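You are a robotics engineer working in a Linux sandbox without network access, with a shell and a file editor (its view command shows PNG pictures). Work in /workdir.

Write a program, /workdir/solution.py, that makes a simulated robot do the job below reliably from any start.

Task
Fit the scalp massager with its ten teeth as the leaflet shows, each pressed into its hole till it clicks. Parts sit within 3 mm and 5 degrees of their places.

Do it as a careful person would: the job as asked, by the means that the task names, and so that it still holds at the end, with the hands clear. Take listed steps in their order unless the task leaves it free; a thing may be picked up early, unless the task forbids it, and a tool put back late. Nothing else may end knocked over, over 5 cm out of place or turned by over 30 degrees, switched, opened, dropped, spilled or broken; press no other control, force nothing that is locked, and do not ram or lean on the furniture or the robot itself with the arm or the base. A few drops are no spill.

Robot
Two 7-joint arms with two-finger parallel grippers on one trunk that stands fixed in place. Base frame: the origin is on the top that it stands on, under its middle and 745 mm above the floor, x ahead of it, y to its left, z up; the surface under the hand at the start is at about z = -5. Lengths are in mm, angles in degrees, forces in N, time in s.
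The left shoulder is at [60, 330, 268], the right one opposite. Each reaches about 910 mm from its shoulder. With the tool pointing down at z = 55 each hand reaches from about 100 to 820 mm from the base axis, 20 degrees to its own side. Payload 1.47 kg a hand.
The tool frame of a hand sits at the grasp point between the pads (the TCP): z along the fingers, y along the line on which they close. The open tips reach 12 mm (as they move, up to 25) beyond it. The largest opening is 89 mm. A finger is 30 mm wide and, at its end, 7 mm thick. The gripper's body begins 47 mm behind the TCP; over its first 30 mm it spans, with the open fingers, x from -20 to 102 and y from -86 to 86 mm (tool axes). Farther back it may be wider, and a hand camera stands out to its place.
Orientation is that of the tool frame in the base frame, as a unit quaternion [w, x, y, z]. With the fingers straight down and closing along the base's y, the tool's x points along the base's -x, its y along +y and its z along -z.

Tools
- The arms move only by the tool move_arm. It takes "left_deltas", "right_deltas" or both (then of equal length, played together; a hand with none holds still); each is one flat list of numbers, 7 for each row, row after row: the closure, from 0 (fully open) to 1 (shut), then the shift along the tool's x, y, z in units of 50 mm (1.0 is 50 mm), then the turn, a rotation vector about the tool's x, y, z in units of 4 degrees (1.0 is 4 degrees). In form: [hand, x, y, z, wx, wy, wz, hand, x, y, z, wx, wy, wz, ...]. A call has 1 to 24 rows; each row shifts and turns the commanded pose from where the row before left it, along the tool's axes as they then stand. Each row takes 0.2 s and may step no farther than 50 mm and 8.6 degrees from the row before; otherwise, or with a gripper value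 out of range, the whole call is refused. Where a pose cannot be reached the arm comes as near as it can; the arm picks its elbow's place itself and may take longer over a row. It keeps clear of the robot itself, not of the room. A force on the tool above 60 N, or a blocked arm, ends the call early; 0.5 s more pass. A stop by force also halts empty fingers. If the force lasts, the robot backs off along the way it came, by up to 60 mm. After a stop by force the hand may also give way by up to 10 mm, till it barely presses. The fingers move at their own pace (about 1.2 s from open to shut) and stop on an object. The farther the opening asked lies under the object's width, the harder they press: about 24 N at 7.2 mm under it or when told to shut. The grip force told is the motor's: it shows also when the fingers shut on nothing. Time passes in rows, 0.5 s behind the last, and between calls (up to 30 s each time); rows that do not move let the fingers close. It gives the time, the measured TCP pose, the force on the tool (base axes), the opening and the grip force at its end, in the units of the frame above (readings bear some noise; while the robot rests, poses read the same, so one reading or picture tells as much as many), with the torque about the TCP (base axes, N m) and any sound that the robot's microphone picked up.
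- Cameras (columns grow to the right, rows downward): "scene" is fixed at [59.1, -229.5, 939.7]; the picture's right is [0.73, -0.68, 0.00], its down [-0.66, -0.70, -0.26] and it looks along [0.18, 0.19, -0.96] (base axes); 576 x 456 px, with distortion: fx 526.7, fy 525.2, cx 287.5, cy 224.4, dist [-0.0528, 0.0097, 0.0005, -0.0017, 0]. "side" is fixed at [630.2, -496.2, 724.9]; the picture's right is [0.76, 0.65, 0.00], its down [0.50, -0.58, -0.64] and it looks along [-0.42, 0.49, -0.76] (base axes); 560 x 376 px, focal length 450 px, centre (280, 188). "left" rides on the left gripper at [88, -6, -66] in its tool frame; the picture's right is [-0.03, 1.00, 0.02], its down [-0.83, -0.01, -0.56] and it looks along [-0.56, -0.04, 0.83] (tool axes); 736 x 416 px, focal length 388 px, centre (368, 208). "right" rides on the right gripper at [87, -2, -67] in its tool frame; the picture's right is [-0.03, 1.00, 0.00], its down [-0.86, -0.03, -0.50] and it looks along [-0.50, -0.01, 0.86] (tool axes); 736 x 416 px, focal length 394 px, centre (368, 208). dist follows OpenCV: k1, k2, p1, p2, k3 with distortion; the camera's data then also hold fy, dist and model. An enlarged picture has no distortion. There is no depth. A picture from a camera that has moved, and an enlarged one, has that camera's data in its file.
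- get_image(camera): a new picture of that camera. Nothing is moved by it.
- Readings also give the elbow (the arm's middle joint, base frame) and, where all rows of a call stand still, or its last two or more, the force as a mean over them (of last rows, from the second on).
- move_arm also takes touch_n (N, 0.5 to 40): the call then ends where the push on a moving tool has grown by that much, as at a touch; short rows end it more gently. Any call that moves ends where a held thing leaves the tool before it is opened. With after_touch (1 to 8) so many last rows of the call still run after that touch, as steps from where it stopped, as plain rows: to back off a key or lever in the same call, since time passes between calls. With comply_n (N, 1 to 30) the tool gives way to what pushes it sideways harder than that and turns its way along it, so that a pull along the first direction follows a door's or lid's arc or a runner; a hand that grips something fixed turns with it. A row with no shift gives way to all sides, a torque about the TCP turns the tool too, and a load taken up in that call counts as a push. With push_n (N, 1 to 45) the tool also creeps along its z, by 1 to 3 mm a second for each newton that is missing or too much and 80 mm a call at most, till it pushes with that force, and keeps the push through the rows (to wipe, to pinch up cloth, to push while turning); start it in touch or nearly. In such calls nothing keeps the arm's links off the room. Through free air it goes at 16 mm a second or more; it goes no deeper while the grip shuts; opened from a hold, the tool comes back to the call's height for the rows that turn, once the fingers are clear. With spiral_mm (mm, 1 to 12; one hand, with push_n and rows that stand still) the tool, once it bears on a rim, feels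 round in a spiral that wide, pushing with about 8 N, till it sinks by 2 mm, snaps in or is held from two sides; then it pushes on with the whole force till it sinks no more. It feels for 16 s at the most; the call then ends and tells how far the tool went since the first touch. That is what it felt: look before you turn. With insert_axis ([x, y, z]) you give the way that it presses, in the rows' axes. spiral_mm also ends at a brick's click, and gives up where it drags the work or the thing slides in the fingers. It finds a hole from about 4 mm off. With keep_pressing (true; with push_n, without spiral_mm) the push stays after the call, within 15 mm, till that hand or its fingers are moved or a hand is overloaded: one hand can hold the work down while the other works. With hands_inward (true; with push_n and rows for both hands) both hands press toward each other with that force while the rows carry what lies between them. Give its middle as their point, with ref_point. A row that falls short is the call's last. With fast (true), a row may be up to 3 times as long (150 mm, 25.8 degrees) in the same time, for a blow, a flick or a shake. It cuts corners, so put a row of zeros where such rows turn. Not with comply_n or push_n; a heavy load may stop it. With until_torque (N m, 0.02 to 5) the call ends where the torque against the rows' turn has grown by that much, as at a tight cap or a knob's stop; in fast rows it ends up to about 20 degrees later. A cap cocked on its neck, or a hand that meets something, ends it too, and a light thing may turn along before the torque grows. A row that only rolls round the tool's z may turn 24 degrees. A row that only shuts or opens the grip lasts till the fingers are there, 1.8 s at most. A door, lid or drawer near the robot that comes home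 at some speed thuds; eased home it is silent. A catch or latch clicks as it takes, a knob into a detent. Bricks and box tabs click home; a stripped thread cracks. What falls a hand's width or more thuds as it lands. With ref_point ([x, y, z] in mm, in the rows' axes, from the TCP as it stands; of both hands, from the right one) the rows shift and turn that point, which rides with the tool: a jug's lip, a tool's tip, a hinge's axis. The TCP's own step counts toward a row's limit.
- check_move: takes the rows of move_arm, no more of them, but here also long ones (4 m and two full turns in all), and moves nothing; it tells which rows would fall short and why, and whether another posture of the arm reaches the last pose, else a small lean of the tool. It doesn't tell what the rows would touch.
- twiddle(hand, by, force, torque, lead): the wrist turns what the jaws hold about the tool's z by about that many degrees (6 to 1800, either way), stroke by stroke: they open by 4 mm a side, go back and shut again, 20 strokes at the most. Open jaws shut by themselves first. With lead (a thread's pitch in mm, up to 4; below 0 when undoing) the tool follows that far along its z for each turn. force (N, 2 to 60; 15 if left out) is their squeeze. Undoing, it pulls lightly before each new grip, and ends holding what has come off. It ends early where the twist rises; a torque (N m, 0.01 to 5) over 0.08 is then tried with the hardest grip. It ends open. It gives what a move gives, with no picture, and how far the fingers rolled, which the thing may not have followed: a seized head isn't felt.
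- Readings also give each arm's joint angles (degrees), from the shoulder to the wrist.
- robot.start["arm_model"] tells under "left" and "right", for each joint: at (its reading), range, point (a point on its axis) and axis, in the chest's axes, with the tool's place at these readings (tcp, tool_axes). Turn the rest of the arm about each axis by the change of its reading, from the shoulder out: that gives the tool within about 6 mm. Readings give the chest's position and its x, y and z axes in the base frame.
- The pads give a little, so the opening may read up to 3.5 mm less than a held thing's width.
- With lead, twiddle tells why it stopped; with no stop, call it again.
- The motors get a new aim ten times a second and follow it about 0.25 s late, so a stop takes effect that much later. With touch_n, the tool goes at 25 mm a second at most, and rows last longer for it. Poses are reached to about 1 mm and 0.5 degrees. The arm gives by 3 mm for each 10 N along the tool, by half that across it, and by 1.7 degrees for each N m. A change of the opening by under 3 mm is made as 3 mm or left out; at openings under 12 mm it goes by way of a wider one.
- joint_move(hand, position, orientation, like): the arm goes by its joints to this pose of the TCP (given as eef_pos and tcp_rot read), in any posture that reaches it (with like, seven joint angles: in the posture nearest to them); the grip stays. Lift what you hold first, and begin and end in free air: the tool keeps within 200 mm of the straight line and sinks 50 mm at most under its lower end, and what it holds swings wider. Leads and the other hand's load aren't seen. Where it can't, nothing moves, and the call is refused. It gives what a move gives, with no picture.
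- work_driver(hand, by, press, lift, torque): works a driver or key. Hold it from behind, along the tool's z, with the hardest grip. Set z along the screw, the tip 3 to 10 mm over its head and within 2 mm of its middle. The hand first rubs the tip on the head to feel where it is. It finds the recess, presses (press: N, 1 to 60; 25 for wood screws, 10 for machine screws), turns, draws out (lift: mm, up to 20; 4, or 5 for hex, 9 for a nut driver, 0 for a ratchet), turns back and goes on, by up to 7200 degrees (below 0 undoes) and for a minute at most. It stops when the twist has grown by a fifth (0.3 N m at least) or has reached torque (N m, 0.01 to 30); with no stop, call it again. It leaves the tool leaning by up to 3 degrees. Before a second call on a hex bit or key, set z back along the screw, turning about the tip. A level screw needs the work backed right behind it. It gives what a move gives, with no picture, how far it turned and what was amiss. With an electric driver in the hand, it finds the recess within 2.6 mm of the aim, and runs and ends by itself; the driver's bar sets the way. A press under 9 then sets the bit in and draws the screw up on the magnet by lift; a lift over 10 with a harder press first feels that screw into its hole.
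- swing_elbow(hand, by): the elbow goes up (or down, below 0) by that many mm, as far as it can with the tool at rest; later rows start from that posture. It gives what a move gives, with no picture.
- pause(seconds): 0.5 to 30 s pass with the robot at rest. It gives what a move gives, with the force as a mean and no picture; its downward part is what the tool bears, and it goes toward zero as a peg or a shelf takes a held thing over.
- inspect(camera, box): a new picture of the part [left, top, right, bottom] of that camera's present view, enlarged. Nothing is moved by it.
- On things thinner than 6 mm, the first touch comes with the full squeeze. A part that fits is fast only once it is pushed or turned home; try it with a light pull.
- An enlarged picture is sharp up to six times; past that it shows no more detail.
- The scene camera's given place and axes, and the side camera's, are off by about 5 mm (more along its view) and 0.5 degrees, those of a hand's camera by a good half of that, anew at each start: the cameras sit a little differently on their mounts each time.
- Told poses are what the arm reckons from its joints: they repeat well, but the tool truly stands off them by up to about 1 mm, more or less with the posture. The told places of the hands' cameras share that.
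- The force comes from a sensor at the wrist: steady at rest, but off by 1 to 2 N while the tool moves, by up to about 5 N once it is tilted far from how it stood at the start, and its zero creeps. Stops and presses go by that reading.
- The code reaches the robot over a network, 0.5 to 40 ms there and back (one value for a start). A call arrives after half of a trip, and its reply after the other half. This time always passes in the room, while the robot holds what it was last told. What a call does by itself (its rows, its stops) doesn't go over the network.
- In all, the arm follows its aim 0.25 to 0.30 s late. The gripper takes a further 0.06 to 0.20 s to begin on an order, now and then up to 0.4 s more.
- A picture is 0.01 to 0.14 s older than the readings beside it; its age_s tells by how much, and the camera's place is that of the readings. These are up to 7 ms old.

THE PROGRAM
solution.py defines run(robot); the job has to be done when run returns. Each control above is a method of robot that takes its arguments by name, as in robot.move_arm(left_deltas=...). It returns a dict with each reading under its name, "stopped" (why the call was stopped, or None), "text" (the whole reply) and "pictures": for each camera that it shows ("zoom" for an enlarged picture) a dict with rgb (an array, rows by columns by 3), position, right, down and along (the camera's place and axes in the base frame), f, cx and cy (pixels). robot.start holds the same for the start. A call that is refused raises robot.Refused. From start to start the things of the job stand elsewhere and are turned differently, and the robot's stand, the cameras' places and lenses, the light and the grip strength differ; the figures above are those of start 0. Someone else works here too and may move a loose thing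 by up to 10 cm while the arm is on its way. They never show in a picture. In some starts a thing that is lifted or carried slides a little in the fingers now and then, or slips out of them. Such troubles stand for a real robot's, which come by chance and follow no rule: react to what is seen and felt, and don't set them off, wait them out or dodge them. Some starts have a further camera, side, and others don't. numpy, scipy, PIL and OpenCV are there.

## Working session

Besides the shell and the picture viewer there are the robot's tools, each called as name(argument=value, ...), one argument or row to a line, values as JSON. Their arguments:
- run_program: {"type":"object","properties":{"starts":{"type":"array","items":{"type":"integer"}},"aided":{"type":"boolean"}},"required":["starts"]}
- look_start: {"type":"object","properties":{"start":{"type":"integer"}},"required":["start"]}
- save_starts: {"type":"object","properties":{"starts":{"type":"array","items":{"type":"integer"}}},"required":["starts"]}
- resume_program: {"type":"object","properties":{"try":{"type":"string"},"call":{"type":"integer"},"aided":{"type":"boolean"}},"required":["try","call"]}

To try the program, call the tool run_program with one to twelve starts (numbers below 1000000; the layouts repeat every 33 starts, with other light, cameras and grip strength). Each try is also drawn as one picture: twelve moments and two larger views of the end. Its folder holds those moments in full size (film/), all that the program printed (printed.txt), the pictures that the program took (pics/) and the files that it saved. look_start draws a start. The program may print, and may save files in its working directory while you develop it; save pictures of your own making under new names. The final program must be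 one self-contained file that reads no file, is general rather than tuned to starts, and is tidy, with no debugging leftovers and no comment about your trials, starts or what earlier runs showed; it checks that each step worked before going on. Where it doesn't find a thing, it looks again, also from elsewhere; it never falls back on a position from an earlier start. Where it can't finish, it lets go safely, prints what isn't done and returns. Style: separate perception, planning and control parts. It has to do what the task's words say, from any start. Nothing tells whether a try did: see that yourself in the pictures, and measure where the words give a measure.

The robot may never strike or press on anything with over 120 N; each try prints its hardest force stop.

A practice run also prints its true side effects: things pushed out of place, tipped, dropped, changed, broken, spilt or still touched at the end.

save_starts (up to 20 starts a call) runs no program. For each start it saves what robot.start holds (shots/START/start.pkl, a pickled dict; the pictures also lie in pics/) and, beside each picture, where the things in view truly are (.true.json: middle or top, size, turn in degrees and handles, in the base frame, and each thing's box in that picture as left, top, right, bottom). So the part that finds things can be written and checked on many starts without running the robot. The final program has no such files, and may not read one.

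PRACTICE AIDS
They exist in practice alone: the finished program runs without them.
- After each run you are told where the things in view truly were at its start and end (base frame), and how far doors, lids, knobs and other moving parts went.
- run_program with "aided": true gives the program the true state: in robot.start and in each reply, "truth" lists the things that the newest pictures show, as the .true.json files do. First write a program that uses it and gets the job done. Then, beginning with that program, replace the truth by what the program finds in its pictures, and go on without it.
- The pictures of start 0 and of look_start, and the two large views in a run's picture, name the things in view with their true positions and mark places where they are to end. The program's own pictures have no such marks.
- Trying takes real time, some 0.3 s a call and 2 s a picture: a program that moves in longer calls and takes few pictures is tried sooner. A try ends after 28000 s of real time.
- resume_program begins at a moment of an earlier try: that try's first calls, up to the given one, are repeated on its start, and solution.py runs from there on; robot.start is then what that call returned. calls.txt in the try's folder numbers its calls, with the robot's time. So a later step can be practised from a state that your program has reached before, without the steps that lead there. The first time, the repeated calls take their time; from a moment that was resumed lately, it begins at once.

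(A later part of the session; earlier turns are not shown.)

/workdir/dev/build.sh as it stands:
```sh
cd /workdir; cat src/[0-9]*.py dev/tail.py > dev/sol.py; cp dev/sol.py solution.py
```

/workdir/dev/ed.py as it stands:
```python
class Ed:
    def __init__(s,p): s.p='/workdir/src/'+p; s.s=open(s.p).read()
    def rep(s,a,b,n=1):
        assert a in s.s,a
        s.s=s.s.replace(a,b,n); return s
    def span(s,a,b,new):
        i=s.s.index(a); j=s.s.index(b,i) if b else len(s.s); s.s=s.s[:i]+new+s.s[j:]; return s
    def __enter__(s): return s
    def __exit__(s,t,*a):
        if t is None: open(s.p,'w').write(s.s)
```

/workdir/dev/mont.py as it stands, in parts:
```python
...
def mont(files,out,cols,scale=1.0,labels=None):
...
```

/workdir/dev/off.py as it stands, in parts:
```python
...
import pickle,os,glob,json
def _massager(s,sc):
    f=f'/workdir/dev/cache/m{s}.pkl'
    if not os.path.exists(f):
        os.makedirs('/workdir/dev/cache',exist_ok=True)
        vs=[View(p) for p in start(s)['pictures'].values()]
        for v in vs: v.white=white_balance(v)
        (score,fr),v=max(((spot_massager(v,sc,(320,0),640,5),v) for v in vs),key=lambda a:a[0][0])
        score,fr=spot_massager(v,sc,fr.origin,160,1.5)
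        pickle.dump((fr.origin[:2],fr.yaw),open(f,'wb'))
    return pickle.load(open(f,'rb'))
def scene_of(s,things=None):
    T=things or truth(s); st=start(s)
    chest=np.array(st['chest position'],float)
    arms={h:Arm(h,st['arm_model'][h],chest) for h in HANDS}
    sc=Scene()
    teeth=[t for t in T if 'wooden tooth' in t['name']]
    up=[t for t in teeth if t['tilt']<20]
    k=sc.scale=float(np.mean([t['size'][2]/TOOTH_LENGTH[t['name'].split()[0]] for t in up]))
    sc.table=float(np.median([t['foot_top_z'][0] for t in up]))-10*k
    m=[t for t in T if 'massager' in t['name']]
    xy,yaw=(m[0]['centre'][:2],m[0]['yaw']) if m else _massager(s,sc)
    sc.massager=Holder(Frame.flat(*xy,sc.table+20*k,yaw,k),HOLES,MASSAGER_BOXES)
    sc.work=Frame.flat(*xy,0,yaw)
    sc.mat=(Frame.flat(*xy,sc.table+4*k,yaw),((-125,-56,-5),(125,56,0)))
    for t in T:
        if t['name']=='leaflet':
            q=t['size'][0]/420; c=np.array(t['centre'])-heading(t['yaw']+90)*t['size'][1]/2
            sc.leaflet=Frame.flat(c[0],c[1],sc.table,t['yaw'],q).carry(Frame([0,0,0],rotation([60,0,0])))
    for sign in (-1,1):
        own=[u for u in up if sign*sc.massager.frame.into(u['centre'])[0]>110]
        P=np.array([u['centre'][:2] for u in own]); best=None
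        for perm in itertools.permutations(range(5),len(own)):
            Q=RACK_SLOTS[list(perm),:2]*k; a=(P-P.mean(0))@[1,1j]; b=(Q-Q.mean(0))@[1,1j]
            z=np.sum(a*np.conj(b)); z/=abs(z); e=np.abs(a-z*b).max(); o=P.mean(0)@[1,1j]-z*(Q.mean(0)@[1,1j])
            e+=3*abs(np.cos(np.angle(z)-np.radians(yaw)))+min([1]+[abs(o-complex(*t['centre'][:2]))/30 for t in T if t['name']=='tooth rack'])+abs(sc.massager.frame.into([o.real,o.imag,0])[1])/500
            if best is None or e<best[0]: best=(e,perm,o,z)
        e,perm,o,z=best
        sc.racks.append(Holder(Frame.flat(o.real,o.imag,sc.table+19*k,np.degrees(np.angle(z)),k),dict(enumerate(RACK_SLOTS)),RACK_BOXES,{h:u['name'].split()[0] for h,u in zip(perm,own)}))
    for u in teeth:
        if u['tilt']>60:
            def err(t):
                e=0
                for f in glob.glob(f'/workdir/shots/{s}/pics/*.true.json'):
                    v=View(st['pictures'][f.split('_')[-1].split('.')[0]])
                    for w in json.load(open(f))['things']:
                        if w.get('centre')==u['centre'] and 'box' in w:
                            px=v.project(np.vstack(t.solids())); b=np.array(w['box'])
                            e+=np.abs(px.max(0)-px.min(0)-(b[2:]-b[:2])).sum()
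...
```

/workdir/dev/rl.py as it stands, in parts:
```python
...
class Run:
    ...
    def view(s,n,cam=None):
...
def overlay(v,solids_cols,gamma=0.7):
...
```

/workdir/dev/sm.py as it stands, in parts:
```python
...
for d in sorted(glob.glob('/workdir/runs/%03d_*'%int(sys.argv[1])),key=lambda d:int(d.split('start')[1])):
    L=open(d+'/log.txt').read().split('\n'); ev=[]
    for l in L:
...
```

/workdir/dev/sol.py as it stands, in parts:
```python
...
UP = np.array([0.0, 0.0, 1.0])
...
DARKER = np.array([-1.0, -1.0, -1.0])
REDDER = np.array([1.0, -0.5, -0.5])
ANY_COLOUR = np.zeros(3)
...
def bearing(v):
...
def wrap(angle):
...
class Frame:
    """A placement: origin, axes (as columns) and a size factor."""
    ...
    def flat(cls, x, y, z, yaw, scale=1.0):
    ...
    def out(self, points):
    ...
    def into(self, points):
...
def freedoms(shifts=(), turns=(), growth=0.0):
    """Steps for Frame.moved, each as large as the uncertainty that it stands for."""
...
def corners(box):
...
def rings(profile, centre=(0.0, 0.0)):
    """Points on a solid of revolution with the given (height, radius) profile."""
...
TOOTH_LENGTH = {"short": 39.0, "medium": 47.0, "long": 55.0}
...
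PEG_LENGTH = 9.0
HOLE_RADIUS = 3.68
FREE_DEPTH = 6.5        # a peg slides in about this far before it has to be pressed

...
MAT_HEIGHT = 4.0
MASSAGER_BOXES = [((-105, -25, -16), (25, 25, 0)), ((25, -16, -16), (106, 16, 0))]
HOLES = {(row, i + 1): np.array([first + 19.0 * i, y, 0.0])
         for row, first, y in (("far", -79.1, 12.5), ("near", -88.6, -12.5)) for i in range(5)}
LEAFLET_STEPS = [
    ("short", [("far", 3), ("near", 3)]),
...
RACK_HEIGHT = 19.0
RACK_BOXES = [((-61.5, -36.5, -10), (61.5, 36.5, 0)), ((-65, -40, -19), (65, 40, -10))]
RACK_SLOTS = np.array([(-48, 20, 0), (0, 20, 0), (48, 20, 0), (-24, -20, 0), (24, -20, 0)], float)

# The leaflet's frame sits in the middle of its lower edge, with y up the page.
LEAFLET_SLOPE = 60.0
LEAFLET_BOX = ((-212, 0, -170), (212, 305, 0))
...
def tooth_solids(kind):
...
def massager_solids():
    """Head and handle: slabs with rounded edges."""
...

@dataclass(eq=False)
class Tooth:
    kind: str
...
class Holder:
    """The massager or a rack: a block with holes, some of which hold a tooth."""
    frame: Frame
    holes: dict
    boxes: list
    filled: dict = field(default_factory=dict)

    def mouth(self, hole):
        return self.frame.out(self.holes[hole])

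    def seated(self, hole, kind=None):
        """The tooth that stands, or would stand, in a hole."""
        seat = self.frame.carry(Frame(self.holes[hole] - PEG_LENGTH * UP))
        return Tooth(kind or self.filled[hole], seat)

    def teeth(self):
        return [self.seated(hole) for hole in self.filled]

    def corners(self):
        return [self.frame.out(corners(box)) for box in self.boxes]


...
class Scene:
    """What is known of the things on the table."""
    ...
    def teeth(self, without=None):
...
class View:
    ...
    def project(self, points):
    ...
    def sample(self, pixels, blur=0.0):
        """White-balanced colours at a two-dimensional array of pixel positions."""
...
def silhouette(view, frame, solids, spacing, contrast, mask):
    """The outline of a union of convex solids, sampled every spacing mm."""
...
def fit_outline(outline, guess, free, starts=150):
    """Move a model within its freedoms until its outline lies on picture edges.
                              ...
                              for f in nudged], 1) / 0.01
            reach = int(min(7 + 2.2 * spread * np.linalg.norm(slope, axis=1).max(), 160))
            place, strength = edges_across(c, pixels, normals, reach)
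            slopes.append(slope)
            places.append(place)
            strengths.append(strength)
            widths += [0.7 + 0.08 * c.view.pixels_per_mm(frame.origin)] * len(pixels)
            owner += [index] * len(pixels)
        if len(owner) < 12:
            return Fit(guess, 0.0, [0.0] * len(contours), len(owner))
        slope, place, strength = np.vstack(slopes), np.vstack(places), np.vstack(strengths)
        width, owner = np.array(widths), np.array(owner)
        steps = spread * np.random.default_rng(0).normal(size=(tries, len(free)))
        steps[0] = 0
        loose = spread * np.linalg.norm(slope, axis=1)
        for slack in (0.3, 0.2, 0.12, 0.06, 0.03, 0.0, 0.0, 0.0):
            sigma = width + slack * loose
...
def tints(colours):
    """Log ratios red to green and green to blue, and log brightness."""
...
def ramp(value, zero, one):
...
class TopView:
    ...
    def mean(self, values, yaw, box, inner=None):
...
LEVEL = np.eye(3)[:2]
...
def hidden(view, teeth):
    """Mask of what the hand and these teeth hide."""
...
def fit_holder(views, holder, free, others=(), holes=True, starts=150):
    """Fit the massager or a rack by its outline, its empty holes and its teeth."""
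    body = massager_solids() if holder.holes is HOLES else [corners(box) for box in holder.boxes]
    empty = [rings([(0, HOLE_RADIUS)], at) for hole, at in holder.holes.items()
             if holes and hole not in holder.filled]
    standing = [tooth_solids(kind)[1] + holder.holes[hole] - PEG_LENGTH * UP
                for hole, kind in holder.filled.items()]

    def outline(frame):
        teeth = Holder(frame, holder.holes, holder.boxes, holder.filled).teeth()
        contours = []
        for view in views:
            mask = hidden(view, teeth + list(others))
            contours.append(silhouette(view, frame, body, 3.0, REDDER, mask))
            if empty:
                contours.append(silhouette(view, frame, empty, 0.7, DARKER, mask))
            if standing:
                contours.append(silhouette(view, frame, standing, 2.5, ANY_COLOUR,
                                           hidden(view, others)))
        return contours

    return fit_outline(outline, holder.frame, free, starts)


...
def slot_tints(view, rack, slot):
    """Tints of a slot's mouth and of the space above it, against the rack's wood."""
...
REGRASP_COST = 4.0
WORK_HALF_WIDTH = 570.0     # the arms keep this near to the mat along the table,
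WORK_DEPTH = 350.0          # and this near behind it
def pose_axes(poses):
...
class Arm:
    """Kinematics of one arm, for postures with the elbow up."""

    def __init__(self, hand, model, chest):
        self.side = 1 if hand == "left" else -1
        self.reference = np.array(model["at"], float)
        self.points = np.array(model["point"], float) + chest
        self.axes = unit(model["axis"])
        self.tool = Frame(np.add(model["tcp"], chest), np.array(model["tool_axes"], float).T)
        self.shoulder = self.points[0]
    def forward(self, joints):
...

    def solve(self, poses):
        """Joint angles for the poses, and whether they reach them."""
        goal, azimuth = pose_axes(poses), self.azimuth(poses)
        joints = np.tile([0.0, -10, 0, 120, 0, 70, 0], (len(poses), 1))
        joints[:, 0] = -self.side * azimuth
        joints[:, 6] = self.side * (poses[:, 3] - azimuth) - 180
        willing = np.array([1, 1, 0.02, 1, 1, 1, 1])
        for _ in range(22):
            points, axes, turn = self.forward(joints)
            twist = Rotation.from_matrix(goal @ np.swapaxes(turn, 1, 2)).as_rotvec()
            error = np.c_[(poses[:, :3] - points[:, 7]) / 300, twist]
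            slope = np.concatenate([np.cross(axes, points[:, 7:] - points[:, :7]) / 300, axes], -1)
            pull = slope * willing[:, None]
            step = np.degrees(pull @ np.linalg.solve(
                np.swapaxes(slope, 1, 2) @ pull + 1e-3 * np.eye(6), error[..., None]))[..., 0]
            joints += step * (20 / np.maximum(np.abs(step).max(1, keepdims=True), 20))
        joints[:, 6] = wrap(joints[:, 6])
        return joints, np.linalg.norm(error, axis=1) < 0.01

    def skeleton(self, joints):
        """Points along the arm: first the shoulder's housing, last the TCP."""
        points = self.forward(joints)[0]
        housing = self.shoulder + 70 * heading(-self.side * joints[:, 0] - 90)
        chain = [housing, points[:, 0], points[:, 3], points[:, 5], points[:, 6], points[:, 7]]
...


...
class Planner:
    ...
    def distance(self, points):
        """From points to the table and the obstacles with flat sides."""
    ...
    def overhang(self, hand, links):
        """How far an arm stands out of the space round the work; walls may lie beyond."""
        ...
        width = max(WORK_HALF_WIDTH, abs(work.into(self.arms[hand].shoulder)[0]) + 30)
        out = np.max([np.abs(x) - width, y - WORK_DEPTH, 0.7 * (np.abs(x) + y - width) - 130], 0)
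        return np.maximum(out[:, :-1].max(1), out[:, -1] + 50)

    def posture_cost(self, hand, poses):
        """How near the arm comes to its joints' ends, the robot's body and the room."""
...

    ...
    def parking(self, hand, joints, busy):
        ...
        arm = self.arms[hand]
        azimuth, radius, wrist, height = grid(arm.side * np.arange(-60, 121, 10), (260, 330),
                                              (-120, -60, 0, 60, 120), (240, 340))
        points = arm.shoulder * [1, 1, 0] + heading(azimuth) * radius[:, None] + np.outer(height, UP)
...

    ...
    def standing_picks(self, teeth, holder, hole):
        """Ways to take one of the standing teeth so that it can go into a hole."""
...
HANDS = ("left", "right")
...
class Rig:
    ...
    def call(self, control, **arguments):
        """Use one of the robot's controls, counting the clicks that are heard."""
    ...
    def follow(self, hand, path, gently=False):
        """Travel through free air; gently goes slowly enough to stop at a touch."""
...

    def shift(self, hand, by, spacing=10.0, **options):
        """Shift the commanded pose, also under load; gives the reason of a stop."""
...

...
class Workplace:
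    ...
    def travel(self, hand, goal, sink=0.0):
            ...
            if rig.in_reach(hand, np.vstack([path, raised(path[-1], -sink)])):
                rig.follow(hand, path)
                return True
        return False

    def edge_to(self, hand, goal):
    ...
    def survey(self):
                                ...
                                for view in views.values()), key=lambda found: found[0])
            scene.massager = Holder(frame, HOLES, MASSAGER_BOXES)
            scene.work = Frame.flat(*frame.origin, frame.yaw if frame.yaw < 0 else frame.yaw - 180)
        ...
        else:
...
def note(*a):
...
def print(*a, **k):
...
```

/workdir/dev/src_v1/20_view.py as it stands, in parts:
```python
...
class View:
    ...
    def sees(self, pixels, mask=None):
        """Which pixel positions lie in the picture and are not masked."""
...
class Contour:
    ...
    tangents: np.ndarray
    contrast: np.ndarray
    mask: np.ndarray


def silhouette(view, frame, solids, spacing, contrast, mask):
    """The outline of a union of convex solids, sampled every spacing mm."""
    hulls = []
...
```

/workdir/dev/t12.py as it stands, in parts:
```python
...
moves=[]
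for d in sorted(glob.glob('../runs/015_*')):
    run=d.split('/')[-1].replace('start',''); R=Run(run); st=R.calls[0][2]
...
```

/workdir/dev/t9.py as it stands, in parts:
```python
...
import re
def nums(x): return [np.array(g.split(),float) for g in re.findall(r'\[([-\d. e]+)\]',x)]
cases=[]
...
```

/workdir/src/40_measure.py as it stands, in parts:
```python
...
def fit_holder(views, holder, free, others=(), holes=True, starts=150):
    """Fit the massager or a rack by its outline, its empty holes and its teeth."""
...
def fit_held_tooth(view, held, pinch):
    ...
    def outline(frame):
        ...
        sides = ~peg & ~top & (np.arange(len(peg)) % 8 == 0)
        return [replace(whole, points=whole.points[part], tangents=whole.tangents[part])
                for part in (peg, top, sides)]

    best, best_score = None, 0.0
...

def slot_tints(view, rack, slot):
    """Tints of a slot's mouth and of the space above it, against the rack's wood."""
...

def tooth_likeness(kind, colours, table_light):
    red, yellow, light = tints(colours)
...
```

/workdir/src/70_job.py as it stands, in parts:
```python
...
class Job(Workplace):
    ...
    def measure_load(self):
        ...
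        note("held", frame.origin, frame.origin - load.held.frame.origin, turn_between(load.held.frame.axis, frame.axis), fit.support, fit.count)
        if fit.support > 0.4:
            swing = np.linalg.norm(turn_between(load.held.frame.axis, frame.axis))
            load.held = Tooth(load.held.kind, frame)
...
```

View /workdir/dev/m.png

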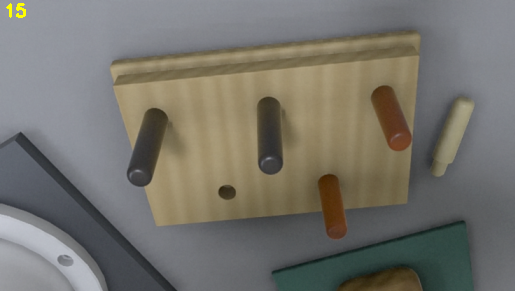

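```bash
cd /workdir/dev; cat > rackcases.py <<'EOF'
from rl import *
import re
def nums(x): return [np.array(g.split(),float) for g in re.findall(r'\[([-\d. e]+)\]',x)]
def rackcases(pat):
  for d in sorted(glob.glob('../runs/'+pat)):
    R=Run(d.split('/')[-1].replace('start','')); seen=0
    for l in open(d+'/log.txt'):
        if ' measured [' in l: k=float(l.split(']')[1].split()[1]); m=nums(l)[0]; my=float(l.split(']')[1].split()[0])
        if ' rack [' in l and seen<2:
            n=int(l.split()[0][1:]); v=R.view(n); o=nums(l)[0]
            sc=Scene(m[2]-20*k,k); sc.massager=Holder(Frame.flat(*m,my,k),HOLES,MASSAGER_BOXES)
            T=[t for t in R.calls[n][2]['truth']]; rk=[t for t in T if t['name']=='tooth rack' and np.linalg.norm(t['centre'][:2]-o[:2])<8]
            if not rk: continue
            seen+=1; best=None
            for turn in (0,180):
                F=Frame.flat(*o,rk[0]['yaw']+turn,k)
                kinds=[next((t['name'].split()[0] for t in T if 'wooden tooth' in t['name'] and np.linalg.norm(F.out(s)[:2]-t['centre'][:2])<6),'empty') for s in RACK_SLOTS]
                if best is None or kinds.count('empty')<best[1].count('empty'): best=F,kinds
            yield d[8:],n,v,sc,*best
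EOF
cat > t13.py <<'EOF'
from rackcases import *
rows={}
for d,n,v,sc,F,kinds in rackcases('01[125]_*'):
    rack=Holder(F,dict(enumerate(RACK_SLOTS)),RACK_BOXES)
    for i,kd in enumerate(kinds):
        m,a=slot_tints(v,F,i); caps=[]
        for kind in TOOTH_LENGTH:
            t=rack.seated(i,kind)
            def outline(frame):
                c=silhouette(v,frame,tooth_solids(kind)[1:],0.4,ANY_COLOUR,v.blocked); k=(c.points[:,2]>TOOTH_LENGTH[kind]-2.7)
                return [replace(c,points=c.points[k],tangents=c.tangents[k])]
            caps.append(fit_outline(outline,t.frame,freedoms(0.5*LEVEL),20).support)
        px=v.project(F.out(RACK_SLOTS[i]+np.arange(14,25)[:,None]*UP)); ab=np.median(np.array(tints(v.sample(px[None])[0])),1)
        rows.setdefault(kd,[]).append([m[2]-a[2],*a,*ab[:2],*caps])
np.set_printoptions(precision=2)
for k,r in rows.items():
    r=np.array(r); print(k,len(r)); print(np.percentile(r,[0,10,90,100],0))
EOF
python t13.py
```

```text
empty 147
[[-1.78 -0.7  -0.38 -1.06 -0.48 -0.11  0.    0.    0.  ]
 [-0.14 -0.19 -0.32 -0.46 -0.03 -0.01  0.01  0.    0.  ]
 [ 0.19  0.02  0.03  0.17  0.21  0.38  0.19  0.15  0.18]
 [ 0.55  0.48  0.1   0.71  0.7   0.47  0.35  0.29  0.5 ]]
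medium 14
[[-0.54  0.01 -0.14 -1.08  0.17  0.13  0.    0.    0.  ]
 [-0.45  0.02 -0.07 -0.89  0.17  0.14  0.    0.    0.  ]
 [ 0.56  0.53  0.31 -0.14  0.7   0.57  0.18  0.22  0.28]
 [ 0.82  0.57  0.41 -0.13  0.73  0.84  0.65  0.26  0.39]]
long 9
[[-0.33 -0.18 -0.16 -1.44 -0.06  0.02  0.02  0.01  0.  ]
 [-0.15 -0.06 -0.16 -1.35  0.05  0.12  0.03  0.02  0.  ]
 [ 0.3   0.01  0.01 -0.05  0.18  0.37  0.29  0.77  0.18]
 [ 0.65  0.05  0.09  0.06  0.21  0.4   0.31  0.94  0.21]]
```

```bash
cd /workdir/dev; sed -i 's/for turn in (0,180)/for turn in (90,270)/' rackcases.py; python t13.py
```

```text
long 68
[[-0.52 -0.14 -0.32 -1.71  0.01  0.06  0.    0.02  0.02]
 [-0.12 -0.09 -0.25 -1.49  0.07  0.09  0.03  0.07  0.73]
 [ 0.1   0.03  0.07 -0.86  0.22  0.36  0.21  0.31  0.99]
 [ 0.15  0.06  0.12 -0.08  0.28  0.43  0.36  0.42  0.99]]
medium 67
[[-0.24  0.03 -0.26 -1.33  0.2   0.02  0.    0.    0.  ]
 [-0.11  0.38 -0.11 -1.22  0.56  0.17  0.04  0.61  0.01]
 [ 0.02  0.58  0.35 -0.72  0.77  0.69  0.35  0.99  0.2 ]
 [ 0.09  0.68  0.77 -0.55  0.89  1.18  0.4   0.99  0.34]]
empty 33
[[-1.93 -0.22 -0.47 -0.6  -0.07 -0.06  0.    0.    0.  ]
 [-1.91 -0.19 -0.27 -0.36  0.04  0.06  0.01  0.    0.01]
 [-0.75  0.    0.01  0.12  0.24  0.32  0.3   0.08  0.17]
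 [-0.15  0.04  0.01  0.29  0.25  0.45  0.36  0.19  0.4 ]]
short 2
[[-0.31 -0.06 -0.06 -0.06  0.03  0.21  0.82  0.    0.02]
 [-0.3  -0.06 -0.05 -0.05  0.05  0.23  0.83  0.01  0.04]
 [-0.23 -0.03  0.01  0.07  0.14  0.39  0.97  0.05  0.23]
 [-0.22 -0.03  0.01  0.08  0.15  0.41  0.98  0.05  0.25]]
```

```bash
cd /workdir/dev; python - <<'EOF'
from ed import Ed
with Ed('40_measure.py') as e:
    e.span('def slot_tints(','def tooth_likeness(','''def median_tints(view, points):
    pixels = view.project(points)
    pixels = pixels[view.sees(pixels)]
    return np.median(np.array(tints(view.sample(pixels[None])[0])), 1) if len(pixels) > 4 else None


def top_support(view, tooth, mask):
    """How well the outline of a tooth's round top shows where it should."""
    body = tooth_solids(tooth.kind)[1:]

    def outline(frame):
        whole = silhouette(view, frame, body, 0.4, ANY_COLOUR, mask)
        return [whole.part(whole.points[:, 2] > TOOTH_LENGTH[tooth.kind] - 2.7)]

    return fit_outline(outline, tooth.frame, freedoms(0.7 * LEVEL), 20).support


def read_hole(view, holder, hole):
    """Evidence, by shape and colour, for what a hole holds: a kind of tooth or None."""
    at, frame = holder.holes[hole], holder.frame
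    rim = [rings([(0, HOLE_RADIUS)], at)]
    evidence = {kind: top_support(view, holder.seated(hole, kind), view.blocked) for kind in TOOTH_LENGTH}
    evidence[None] = fit_outline(lambda f: [silhouette(view, f, rim, 0.5, DARKER, view.blocked)],
                                 frame, freedoms(0.7 * LEVEL), 20).support
    wood = median_tints(view, frame.out(np.vstack([rings([(0, 9)], h) for h in holder.holes.values()])))
    above = median_tints(view, frame.out(rings([(z, 1.5) for z in range(12, 27, 2)], at)))
    if wood is not None and above is not None:
        red, _, light = above - wood
        redness, darkness = ramp(red, 0.12, 0.3), ramp(light, -0.4, -0.75)
        evidence["medium"] += 0.5 * redness
        evidence["long"] += 0.5 * (1 - redness) * darkness
        for kind in ("short", None):
            evidence[kind] += 0.3 * (1 - redness) * (1 - darkness)
    return evidence


def identify_rack(view, guess, scene, others=()):
    """The rack near a rough frame, with its teeth; None if it does not show clearly."""
    rack = Holder(guess, dict(enumerate(RACK_SLOTS)), RACK_BOXES)
    frame = fit_holder([view], rack, freedoms(4 * LEVEL, [4 * UP]), others, holes=False).frame
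    choices = []
    for turn in (0, 180):
        rack.frame = Frame.flat(*frame.origin, frame.yaw + turn, scene.scale)
        readings = [read_hole(view, rack, slot) for slot in rack.holes]
        choices.append(([max(reading.values()) for reading in readings], rack.frame,
                        [max(reading, key=reading.get) for reading in readings]))
    evidence, rack.frame, kinds = max(choices, key=lambda choice: sum(choice[0]))
    rack.filled = {slot: kind for slot, kind in enumerate(kinds) if kind and evidence[slot] > 0.6}
    fit = fit_holder([view], rack, freedoms(1.5 * LEVEL, [1.5 * UP]), others)
    rack.frame = fit.frame
    note("rack", fit.frame.origin, kinds, fit.parts, evidence, [sum(c[0]) for c in choices])
    return rack if np.median(evidence) > 0.75 and fit.support > 0.4 else None


''')
    e.rep('''        return [replace(whole, points=whole.points[part], tangents=whole.tangents[part])
                for part in (peg, top, sides)]
''','''        return [whole.part(peg), whole.part(top), whole.part(sides)]
''')
with Ed('20_view.py') as e:
    e.rep('''    contrast: np.ndarray
    mask: np.ndarray
''','''    contrast: np.ndarray
    mask: np.ndarray

    def part(self, chosen):
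        return replace(self, points=self.points[chosen], tangents=self.tangents[chosen])
''')
EOF
sh build.sh; cat > t13.py <<'EOF'
from rackcases import *
N=[];sol.note=lambda *a:N.append(a); rng=np.random.default_rng(1); E=[];t=time.time()
for d,n,v,sc,F,kinds in rackcases(sys.argv[1]):
    g=Frame.flat(*(F.origin+np.r_[rng.normal(size=2)*2,0]),F.yaw+rng.normal()*2,F.scale)
    r=identify_rack(v,g,sc); got=r and [r.filled.get(i,'empty') for i in range(5)]; E.append([min(N[-1][4]),np.median(N[-1][4]),*sorted(N[-1][5])])
    if got!=kinds or E[-1][0]<0.75: print(d,n,kinds,got,np.array(N[-1][4]))
print(len(E),np.percentile(E,[0,10,50,100],0).round(2),time.time()-t)
EOF
python t13.py '01[125]_*'
```

```text
011_start1 19 ['long', 'long', 'long', 'medium', 'medium'] None [0.6 0.6 1.  0.5 0.9]
011_start1 23 ['empty', 'long', 'medium', 'empty', 'medium'] ['empty', 'long', 'medium', 'empty', 'empty'] [0.8 1.5 1.5 0.8 0.5]
011_start10 18 ['empty', 'long', 'medium', 'empty', 'medium'] None [0.4 0.8 0.5 0.5 0.7]
011_start2 19 ['empty', 'long', 'medium', 'empty', 'long'] None [0.5 0.5 0.6 0.4 0.5]
011_start3 21 ['empty', 'medium', 'long', 'empty', 'long'] ['empty', 'medium', 'long', 'empty', 'long'] [0.7 1.5 1.5 0.8 1.5]
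012_start0 19 ['empty', 'long', 'medium', 'empty', 'medium'] None [0.4 0.5 0.5 0.5 0.5]
012_start1 19 ['long', 'long', 'long', 'empty', 'medium'] None [0.5 0.6 0.4 0.6 0.7]
012_start1 23 ['empty', 'long', 'medium', 'empty', 'medium'] ['empty', 'long', 'medium', 'empty', 'empty'] [0.9 1.5 1.5 0.8 0.5]
012_start18 18 ['empty', 'long', 'medium', 'empty', 'long'] ['empty', 'long', 'medium', 'empty', 'long'] [0.7 0.7 1.5 0.8 1.3]
012_start18 22 ['medium', 'long', 'long', 'medium', 'medium'] ['medium', 'long', 'long', 'medium', 'medium'] [0.7 1.4 1.4 0.8 1.3]
012_start4 20 ['empty', 'long', 'long', 'empty', 'long'] ['empty', 'long', 'long', 'empty', 'long'] [0.7 1.5 1.5 0.8 1.5]
015_start1 23 ['empty', 'long', 'medium', 'empty', 'medium'] ['empty', 'long', 'medium', 'empty', 'empty'] [0.9 1.5 1.5 0.8 0.5]
015_start3 21 ['empty', 'medium', 'long', 'empty', 'long'] ['empty', 'medium', 'long', 'empty', 'long'] [0.7 1.5 1.5 0.7 1.4]
015_start4 18 ['medium', 'long', 'medium', 'medium', 'medium'] None [0.7 0.7 0.7 0.7 0.7]
015_start4 22 ['empty', 'long', 'long', 'empty', 'long'] ['empty', 'long', 'long', 'empty', 'long'] [0.7 1.5 1.5 0.8 1.5]
015_start7 15 ['long', 'long', 'medium', 'empty', 'medium'] None [0.6 0.5 0.6 0.4 0.6]
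015_start8 21 ['medium', 'short', 'long', 'empty', 'medium'] ['medium', 'short', 'long', 'empty', 'medium'] [1.5 1.3 1.5 0.7 1.5]
34 [[0.4 0.5 1.6 2.5]
 [0.4 0.6 1.7 2.9]
 [0.8 1.5 2.  6.4]
 [1.5 1.5 2.9 7.5]] 6.772158622741699
```

```bash
cd /workdir/dev; cat > t14.py <<'EOF'
from rackcases import *
rng=np.random.default_rng(1); ims=[]; S=[]
for d,n,v,sc,F,kinds in rackcases('01[125]_*'):
    g=Frame.flat(*(F.origin+np.r_[rng.normal(size=2)*2,0]),F.yaw+rng.normal()*2,F.scale)
    rack=Holder(g,dict(enumerate(RACK_SLOTS)),RACK_BOXES)
    f=fit_holder([v],rack,freedoms(4*LEVEL,[4*UP]),holes=False)
    f0=fit_holder([v],Holder(F,rack.holes,RACK_BOXES),freedoms(0.5*LEVEL,[0.5*UP]),holes=False)
    e=np.linalg.norm(f.frame.out(RACK_SLOTS)-f0.frame.out(RACK_SLOTS),axis=1).max()
    if e>1: print(d,n,e.round(1),round(f.support,2),round(f0.support,2))
    for i,k in enumerate(kinds):
        if k=='empty': S.append([fit_outline(lambda f:[silhouette(v,f,[rings([(0,r)],RACK_SLOTS[i])],0.5,DARKER,v.blocked)],F,freedoms(0.7*LEVEL),20).support for r in (3.5,3.68,3.85,4,4.15,4.3)])
    if (d,n) in (('015_start1',23),('015_start4',18),('015_start7',15),('012_start0',19)):
        rack.frame=f.frame; ims.append(overlay(v,[(rack.corners(),(0,255,0))]))
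print(np.mean(S,0).round(2).tolist()); mont(ims,'m.png',2,0.7,list('abcd'))
EOF
python t14.py
```

```text
011_start1 19 1.9 0.54 0.54
011_start10 18 3.5 0.85 0.86
011_start2 19 1.9 0.55 0.52
012_start0 19 1.7 0.62 0.58
015_start4 18 2.4 0.61 0.59
015_start7 15 2.1 0.62 0.61
[0.47, 0.56, 0.7, 0.86, 0.94, 0.89]
```

View /workdir/dev/m.png

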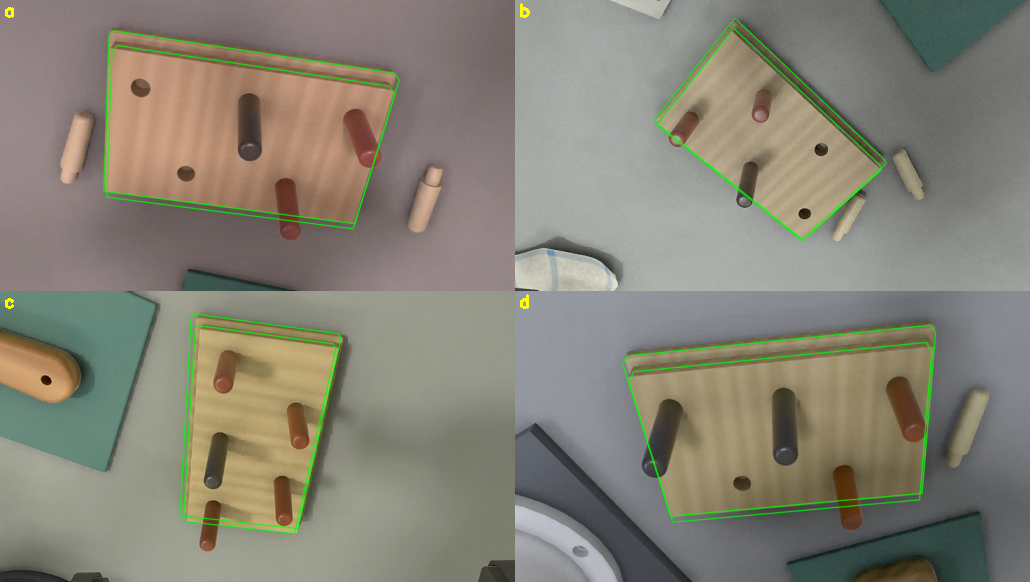

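```bash
cd /workdir/dev; cat > t14.py <<'EOF'
from rackcases import *
C=[]
for d,n,v,sc,F,kinds in rackcases('01[125]_*'):
    so=[rings([(0,4.15)],RACK_SLOTS[i]) if k=='empty' else tooth_solids(k)[1]+RACK_SLOTS[i]-9*UP for i,k in enumerate(kinds)]
    f=fit_outline(lambda f:[silhouette(v,f,so,0.7,ANY_COLOUR,v.blocked)],F,freedoms(1.5*np.eye(3),[UP]))
    rack=Holder(f.frame,dict(enumerate(RACK_SLOTS)),RACK_BOXES,{i:k for i,k in enumerate(kinds) if k!='empty'})
    C.append((v,f.frame,hidden(v,rack.teeth()),f.frame.origin[2]-F.origin[2],f.support))
print('dz',np.percentile([c[3] for c in C],[10,50,90]),np.mean([c[4] for c in C]))
def score(p,C=C):
    a,b,h,c,d,H=p; body=[corners(x) for x in (((-a,-b,-h),(a,b,0)),((-c,-d,-H),(c,d,-h)))]
    return np.mean([fit_outline(lambda f:[silhouette(v,f,body,3,REDDER,m)],F,freedoms(0.03*LEVEL),1).support for v,F,m,*_ in C])
p=np.array([61.5,36.5,10,65,40,19.]); best=score(p); print(best)
for step in (1.5,1,0.5,0.3):
    for i in range(6):
        for sg in (-1,1):
            while True:
                q=p.copy(); q[i]+=sg*step; s=score(q)
                if s>best+1e-3: p,best=q,s
                else: break
    print(p,best)
print(sorted((round(c[1].scale,2),round(score(p,[c]),2).item()) for c in C))
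EOF
python t14.py
```

```text
dz [-0.9  0.2  1.5] 0.8572606431907243
0.4830394063049397
[61.5 35.  13.  65.  40.  17.5] 0.744172544198495
[61.5 36.  13.  65.  40.  17.5] 0.8334146368555211
[61.5 36.  13.  65.  40.  17.5] 0.8334146368555211
[61.8 35.7 13.  65.  40.  17.5] 0.8466847977248372
[(np.float64(0.96), 0.64), (np.float64(0.96), 0.68), (np.float64(0.96), 0.76), (np.float64(0.96), 0.95), (np.float64(0.96), 0.95), (np.float64(0.96), 0.95), (np.float64(0.98), 0.78), (np.float64(0.98), 0.91), (np.float64(0.99), 0.69), (np.float64(0.99), 0.79), (np.float64(0.99), 0.88), (np.float64(0.99), 0.89), (np.float64(0.99), 0.95), (np.float64(0.99), 0.95), (np.float64(1.0), 0.82), (np.float64(1.0), 0.85), (np.float64(1.0), 0.87), (np.float64(1.0), 0.89), (np.float64(1.01), 0.77), (np.float64(1.01), 0.86), (np.float64(1.03), 0.86), (np.float64(1.03), 0.9), (np.float64(1.04), 0.92), (np.float64(1.04), 0.94), (np.float64(1.05), 0.63), (np.float64(1.05), 0.71), (np.float64(1.05), 0.79), (np.float64(1.05), 0.8), (np.float64(1.05), 0.88), (np.float64(1.05), 0.92), (np.float64(1.06), 0.88), (np.float64(1.06), 0.95), (np.float64(1.07), 0.85), (np.float64(1.07), 0.92)]
```

```bash
cd /workdir/dev; python - <<'EOF'
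from ed import Ed
import re,glob
with Ed('10_models.py') as e:
    e.rep('HOLE_RADIUS = 3.68\n','')
    e.rep('MASSAGER_BOXES = [((-105, -25, -16), (25, 25, 0)), ((25, -16, -16), (106, 16, 0))]\n','')
    e.span('HOLES = {','LEAFLET_STEPS','')
    e.span('RACK_BOXES = [','\n# The leaflet','')
    e.rep('''    holes: dict
    boxes: list
    filled: dict = field(default_factory=dict)
''','''    filled: dict = field(default_factory=dict)
    holes, bore, boxes, body = {}, 0.0, [], []
''')
    e.rep('''@dataclass
class Scene:''','''class Massager(Holder):
    holes = {(row, i + 1): np.array([first + 19.0 * i, y, 0.0])
             for row, first, y in (("far", -79.1, 12.5), ("near", -88.6, -12.5)) for i in range(5)}
    bore = 3.68
    boxes = [((-105, -25, -16), (25, 25, 0)), ((25, -16, -16), (106, 16, 0))]
    body = massager_solids()


class Rack(Holder):
    holes = dict(enumerate(np.array([(-48, 20, 0), (0, 20, 0), (48, 20, 0), (-24, -20, 0), (24, -20, 0)])))
    bore = 4.15
    boxes = [((-61.8, -35.8, -13), (61.8, 35.8, 0)), ((-65, -40, -18), (65, 40, -13))]
    body = [corners(box) for box in boxes]


@dataclass
class Scene:''')
with Ed('20_view.py') as e: e.rep('len(owner) < 12','len(owner) < 6')
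with Ed('40_measure.py') as e:
    e.rep('    body = massager_solids() if holder.holes is HOLES else [corners(box) for box in holder.boxes]\n','')
    e.rep('HOLE_RADIUS','holder.bore',9).rep('frame, body, 3.0','frame, holder.body, 3.0')
    e.rep('Holder(frame, holder.holes, holder.boxes, holder.filled)','replace(holder, frame=frame)')
    e.rep('Holder(guess, dict(enumerate(RACK_SLOTS)), RACK_BOXES)','Rack(guess)')
with Ed('70_job.py') as e:
    e.rep('Holder(frame, HOLES, MASSAGER_BOXES)','Massager(frame)')
    e.rep('''                rig.follow(hand, path)
                return True
        return False
''','''                self.go_along(hand, path)
                return True
        return False

    def go_along(self, hand, path):
        """Follow a route, stopping to raise the elbow wherever it would stray too far."""
        rig, arm = self.rig, self.arms[hand]
        while len(path) > 1:
            count = self.planner.elbow_holds(hand, rig.joints(hand), path)
            if count < len(path):
                sag = arm.elbow_sag(rig.joints(hand)[None], path[:1])[0]
                if np.linalg.norm(sag) > 15:
                    rig.raise_elbow(hand, sag[2])
                    note("elbow", hand, count, len(path), sag, arm.elbow_sag(rig.joints(hand)[None], path[:1])[0], rig.pose(hand)[:3] - path[0, :3])
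                count = max(self.planner.elbow_holds(hand, rig.joints(hand), path), 12)
            rig.follow(hand, path[:count])
            path = path[count - 1:]
''')
with Ed('60_rig.py') as e:
    e.rep('''    def shift(self''','''    def raise_elbow(self, hand, by):
        self.reading = self.call("swing_elbow", hand=hand, by=float(max(by, 0) + 10))

    def shift(self''')
with Ed('50_plan.py') as e:
    e.span('    def solve(self','    def skeleton','''    def step_toward(self, joints, origins, goal, willing, damping):
        """Joint steps that take the tool toward goals, and how far off it is before them."""
        points, axes, turn = self.forward(joints)
        twist = Rotation.from_matrix(goal @ np.swapaxes(turn, 1, 2)).as_rotvec()
        error = np.c_[(origins - points[:, 7]) / 300, twist]
        slope = np.concatenate([np.cross(axes, points[:, 7:] - points[:, :7]) / 300, axes], -1)
        pull = slope * np.array(willing)[:, None]
        step = pull @ np.linalg.solve(np.swapaxes(slope, 1, 2) @ pull + damping * np.eye(6), error[..., None])
        return np.degrees(step[..., 0]), np.linalg.norm(error, axis=1)

    def solve(self, poses):
        """Joint angles with the elbow up for the poses, and whether they reach them."""
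        goal, azimuth = pose_axes(poses), self.azimuth(poses)
        joints = np.tile([0.0, -10, 0, 120, 0, 70, 0], (len(poses), 1))
        joints[:, 0] = -self.side * azimuth
        joints[:, 6] = self.side * (poses[:, 3] - azimuth) - 180
        for _ in range(22):
            step, error = self.step_toward(joints, poses[:, :3], goal, [1, 1, 0.02, 1, 1, 1, 1], 1e-3)
            joints += step * (20 / np.maximum(np.abs(step).max(1, keepdims=True), 20))
        joints[:, 6] = wrap(joints[:, 6])
        return joints, error < 0.01

    def track(self, joints, path):
        """The postures that the arm takes by itself along a path: it moves its joints least."""
        postures = [joints[None]]
        for pose, goal in zip(path[1:], pose_axes(path[1:])):
            postures.append(postures[-1] + self.step_toward(postures[-1], pose[:3], goal, [1] * 7, 1e-4)[0])
        return np.vstack(postures)

    def elbow_sag(self, postures, poses):
        """From the elbow in these postures to where it is at its highest."""
        return self.forward(self.solve(poses)[0])[0][:, 3] - self.forward(postures)[0][:, 3]

''')
    e.rep('"""Kinematics of one arm, for postures with the elbow up."""','"""Kinematics of one arm."""')
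    e.rep('WORK_HALF_WIDTH = 570.0','WORK_HALF_WIDTH = 565.0')
    e.rep('[np.abs(x) - width, y - WORK_DEPTH, 0.7 * (np.abs(x) + y - width) - 130]','[np.abs(x) + 0.08 * np.abs(y) - width, y + 0.08 * np.abs(x) - WORK_DEPTH]')
    e.rep('''    def posture_cost(self''','''    def elbow_holds(self, hand, joints, path):
        """For how many poses of a path the elbow stays near enough to its planned place."""
        arm = self.arms[hand]
        postures = arm.track(joints, path)
        links, sag = arm.skeleton(postures), np.linalg.norm(arm.elbow_sag(postures, path), axis=1)
        cramped = (self.overhang(hand, links) > 0) | (self.distance(links[:, 8:13]).min(1) < 70)
        return int(np.argmax(np.append(sag > np.where(cramped, 20, 130), True)))

    def posture_cost(self''')
    e.rep('''arm.side * np.arange(-60, 121, 10), (260, 330),
                                              (-120, -60, 0, 60, 120), (240, 340))''','''arm.side * np.arange(-60, 121, 10), (260, 330, 400, 470),
                                              (-120, -60, 0, 60, 120), (240, 350))''')
with Ed('../dev/off.py') as e:
    e.rep('Holder(Frame.flat(*xy,sc.table+20*k,yaw,k),HOLES,MASSAGER_BOXES)','Massager(Frame.flat(*xy,sc.table+20*k,yaw,k))')
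    e.rep('sc.racks.append(Holder(','sc.racks.append(Rack(').rep('dict(enumerate(RACK_SLOTS)),RACK_BOXES,','').rep('def _massager','RACK_SLOTS=np.array(list(Rack.holes.values()),float)\ndef _massager')
    e.rep('    for u in teeth:\n','    sc.work=Frame.flat(*xy,0,bearing(sc.racks[1].frame.origin-sc.racks[0].frame.origin))\n    for u in teeth:\n')
with Ed('../dev/rackcases.py') as e: e.rep('Holder(Frame.flat(*m,my,k),HOLES,MASSAGER_BOXES)','Massager(Frame.flat(*m,my,k))')
EOF
sh build.sh; grep -n -E "RACK_SLOTS|RACK_BOXES|HOLES|MASSAGER_BOXES" sol.py; python t13.py '01[125]_*'; cat > t15.py <<'EOF'
from off import *
for s in map(int,sys.argv[1:]):
    sc,P,st=scene_of(s); out=[]
    for rack in sc.racks:
        o=[]
        for slot in rack.filled:
            t=rack.seated(slot); ps=P.standing_picks([t],sc.massager,('near',2))
            o.append('%.1f/%.1f'%tuple(min([9.9]+[p.cost for p in ps if p.hand==h]) for h in HANDS))
        out.append(' '.join(o))
    print(s,sc.work.into([60,-330,0])[:2].round(),' | '.join(out))
EOF
python t15.py 2 4 7 8 13 15 16 22 27 28 30
```

```text
012_start1 19 ['long', 'long', 'long', 'empty', 'medium'] ['long', 'long', 'long', 'medium', 'medium'] [1.5 1.5 1.5 1.4 1.5]
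012_start18 18 ['empty', 'long', 'medium', 'empty', 'long'] ['empty', 'long', 'medium', 'empty', 'long'] [0.5 0.7 1.5 1.2 1.4]
012_start18 22 ['medium', 'long', 'long', 'medium', 'medium'] ['medium', 'long', 'long', 'medium', 'medium'] [0.7 1.4 1.4 0.7 1.3]
34 [[0.5 1.2 1.6 5.2]
 [1.1 1.4 1.7 6.9]
 [1.3 1.5 2.1 7.1]
 [1.5 1.5 3.  7.5]] 6.816691875457764
2 [472.  59.] 0.9/1.5 0.7/1.2 0.9/1.1 | 1.1/1.4 1.1/2.0 1.0/1.3 1.0/1.7 1.2/3.1
4 [ 447. -182.] 1.6/2.4 2.0/2.8 1.4/2.6 | 9.9/1.3 9.9/1.0 1.6/1.3 1.6/1.4 9.9/1.2
7 [ 451. -151.] 1.7/2.8 1.6/1.9 1.6/2.3 1.1/1.9 | 1.7/1.1 1.0/1.2 1.0/1.1 1.5/0.9 1.1/1.6
8 [438. 115.] 2.0/1.3 0.9/1.0 1.1/1.0 1.3/1.3 0.9/0.8 | 1.2/1.6 1.1/1.4 1.5/9.9 1.9/3.5
13 [ 481. -134.] 1.2/2.4 0.8/2.1 1.1/1.9 | 1.1/1.9 1.2/1.9 1.3/9.9 1.2/2.0 1.4/9.9
15 [ 514. -232.] 2.0/3.4 1.4/3.7 1.7/9.9 | 1.6/2.0 1.6/1.6 1.5/1.9 1.6/1.6 1.5/1.6
16 [ 512. -234.] 2.3/3.4 1.6/3.6 2.1/4.1 1.7/3.1 | 9.9/1.5 9.9/1.4 1.5/1.6 1.5/1.6
22 [ 492. -264.] 1.0/9.9 1.5/3.4 1.2/2.7 1.4/3.7 1.9/2.9 | 1.5/1.1 1.6/1.3 1.5/1.1
27 [ 530. -259.] 1.6/3.9 2.7/4.7 1.9/4.0 1.9/9.9 1.5/5.0 | 1.9/2.4 2.0/2.0 2.0/2.1
28 [ 470. -103.] 1.9/3.0 1.5/2.6 1.8/2.5 | 1.9/1.6 9.9/1.3 1.8/1.4 1.9/1.4 1.9/1.7
30 [ 474. -217.] 0.6/9.9 0.9/9.9 0.4/9.9 | 0.4/0.5 0.4/0.8 0.5/1.2 0.5/0.8 0.4/0.7
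```

```bash
cd /workdir/dev; python - <<'EOF'
from ed import Ed
with Ed('70_job.py') as e:
    e.rep('''        if fit.support > 0.4:
            swing''','''        if fit.support > 0.62:
            swing''')
EOF
sh build.sh
```

```text
(no output)
```

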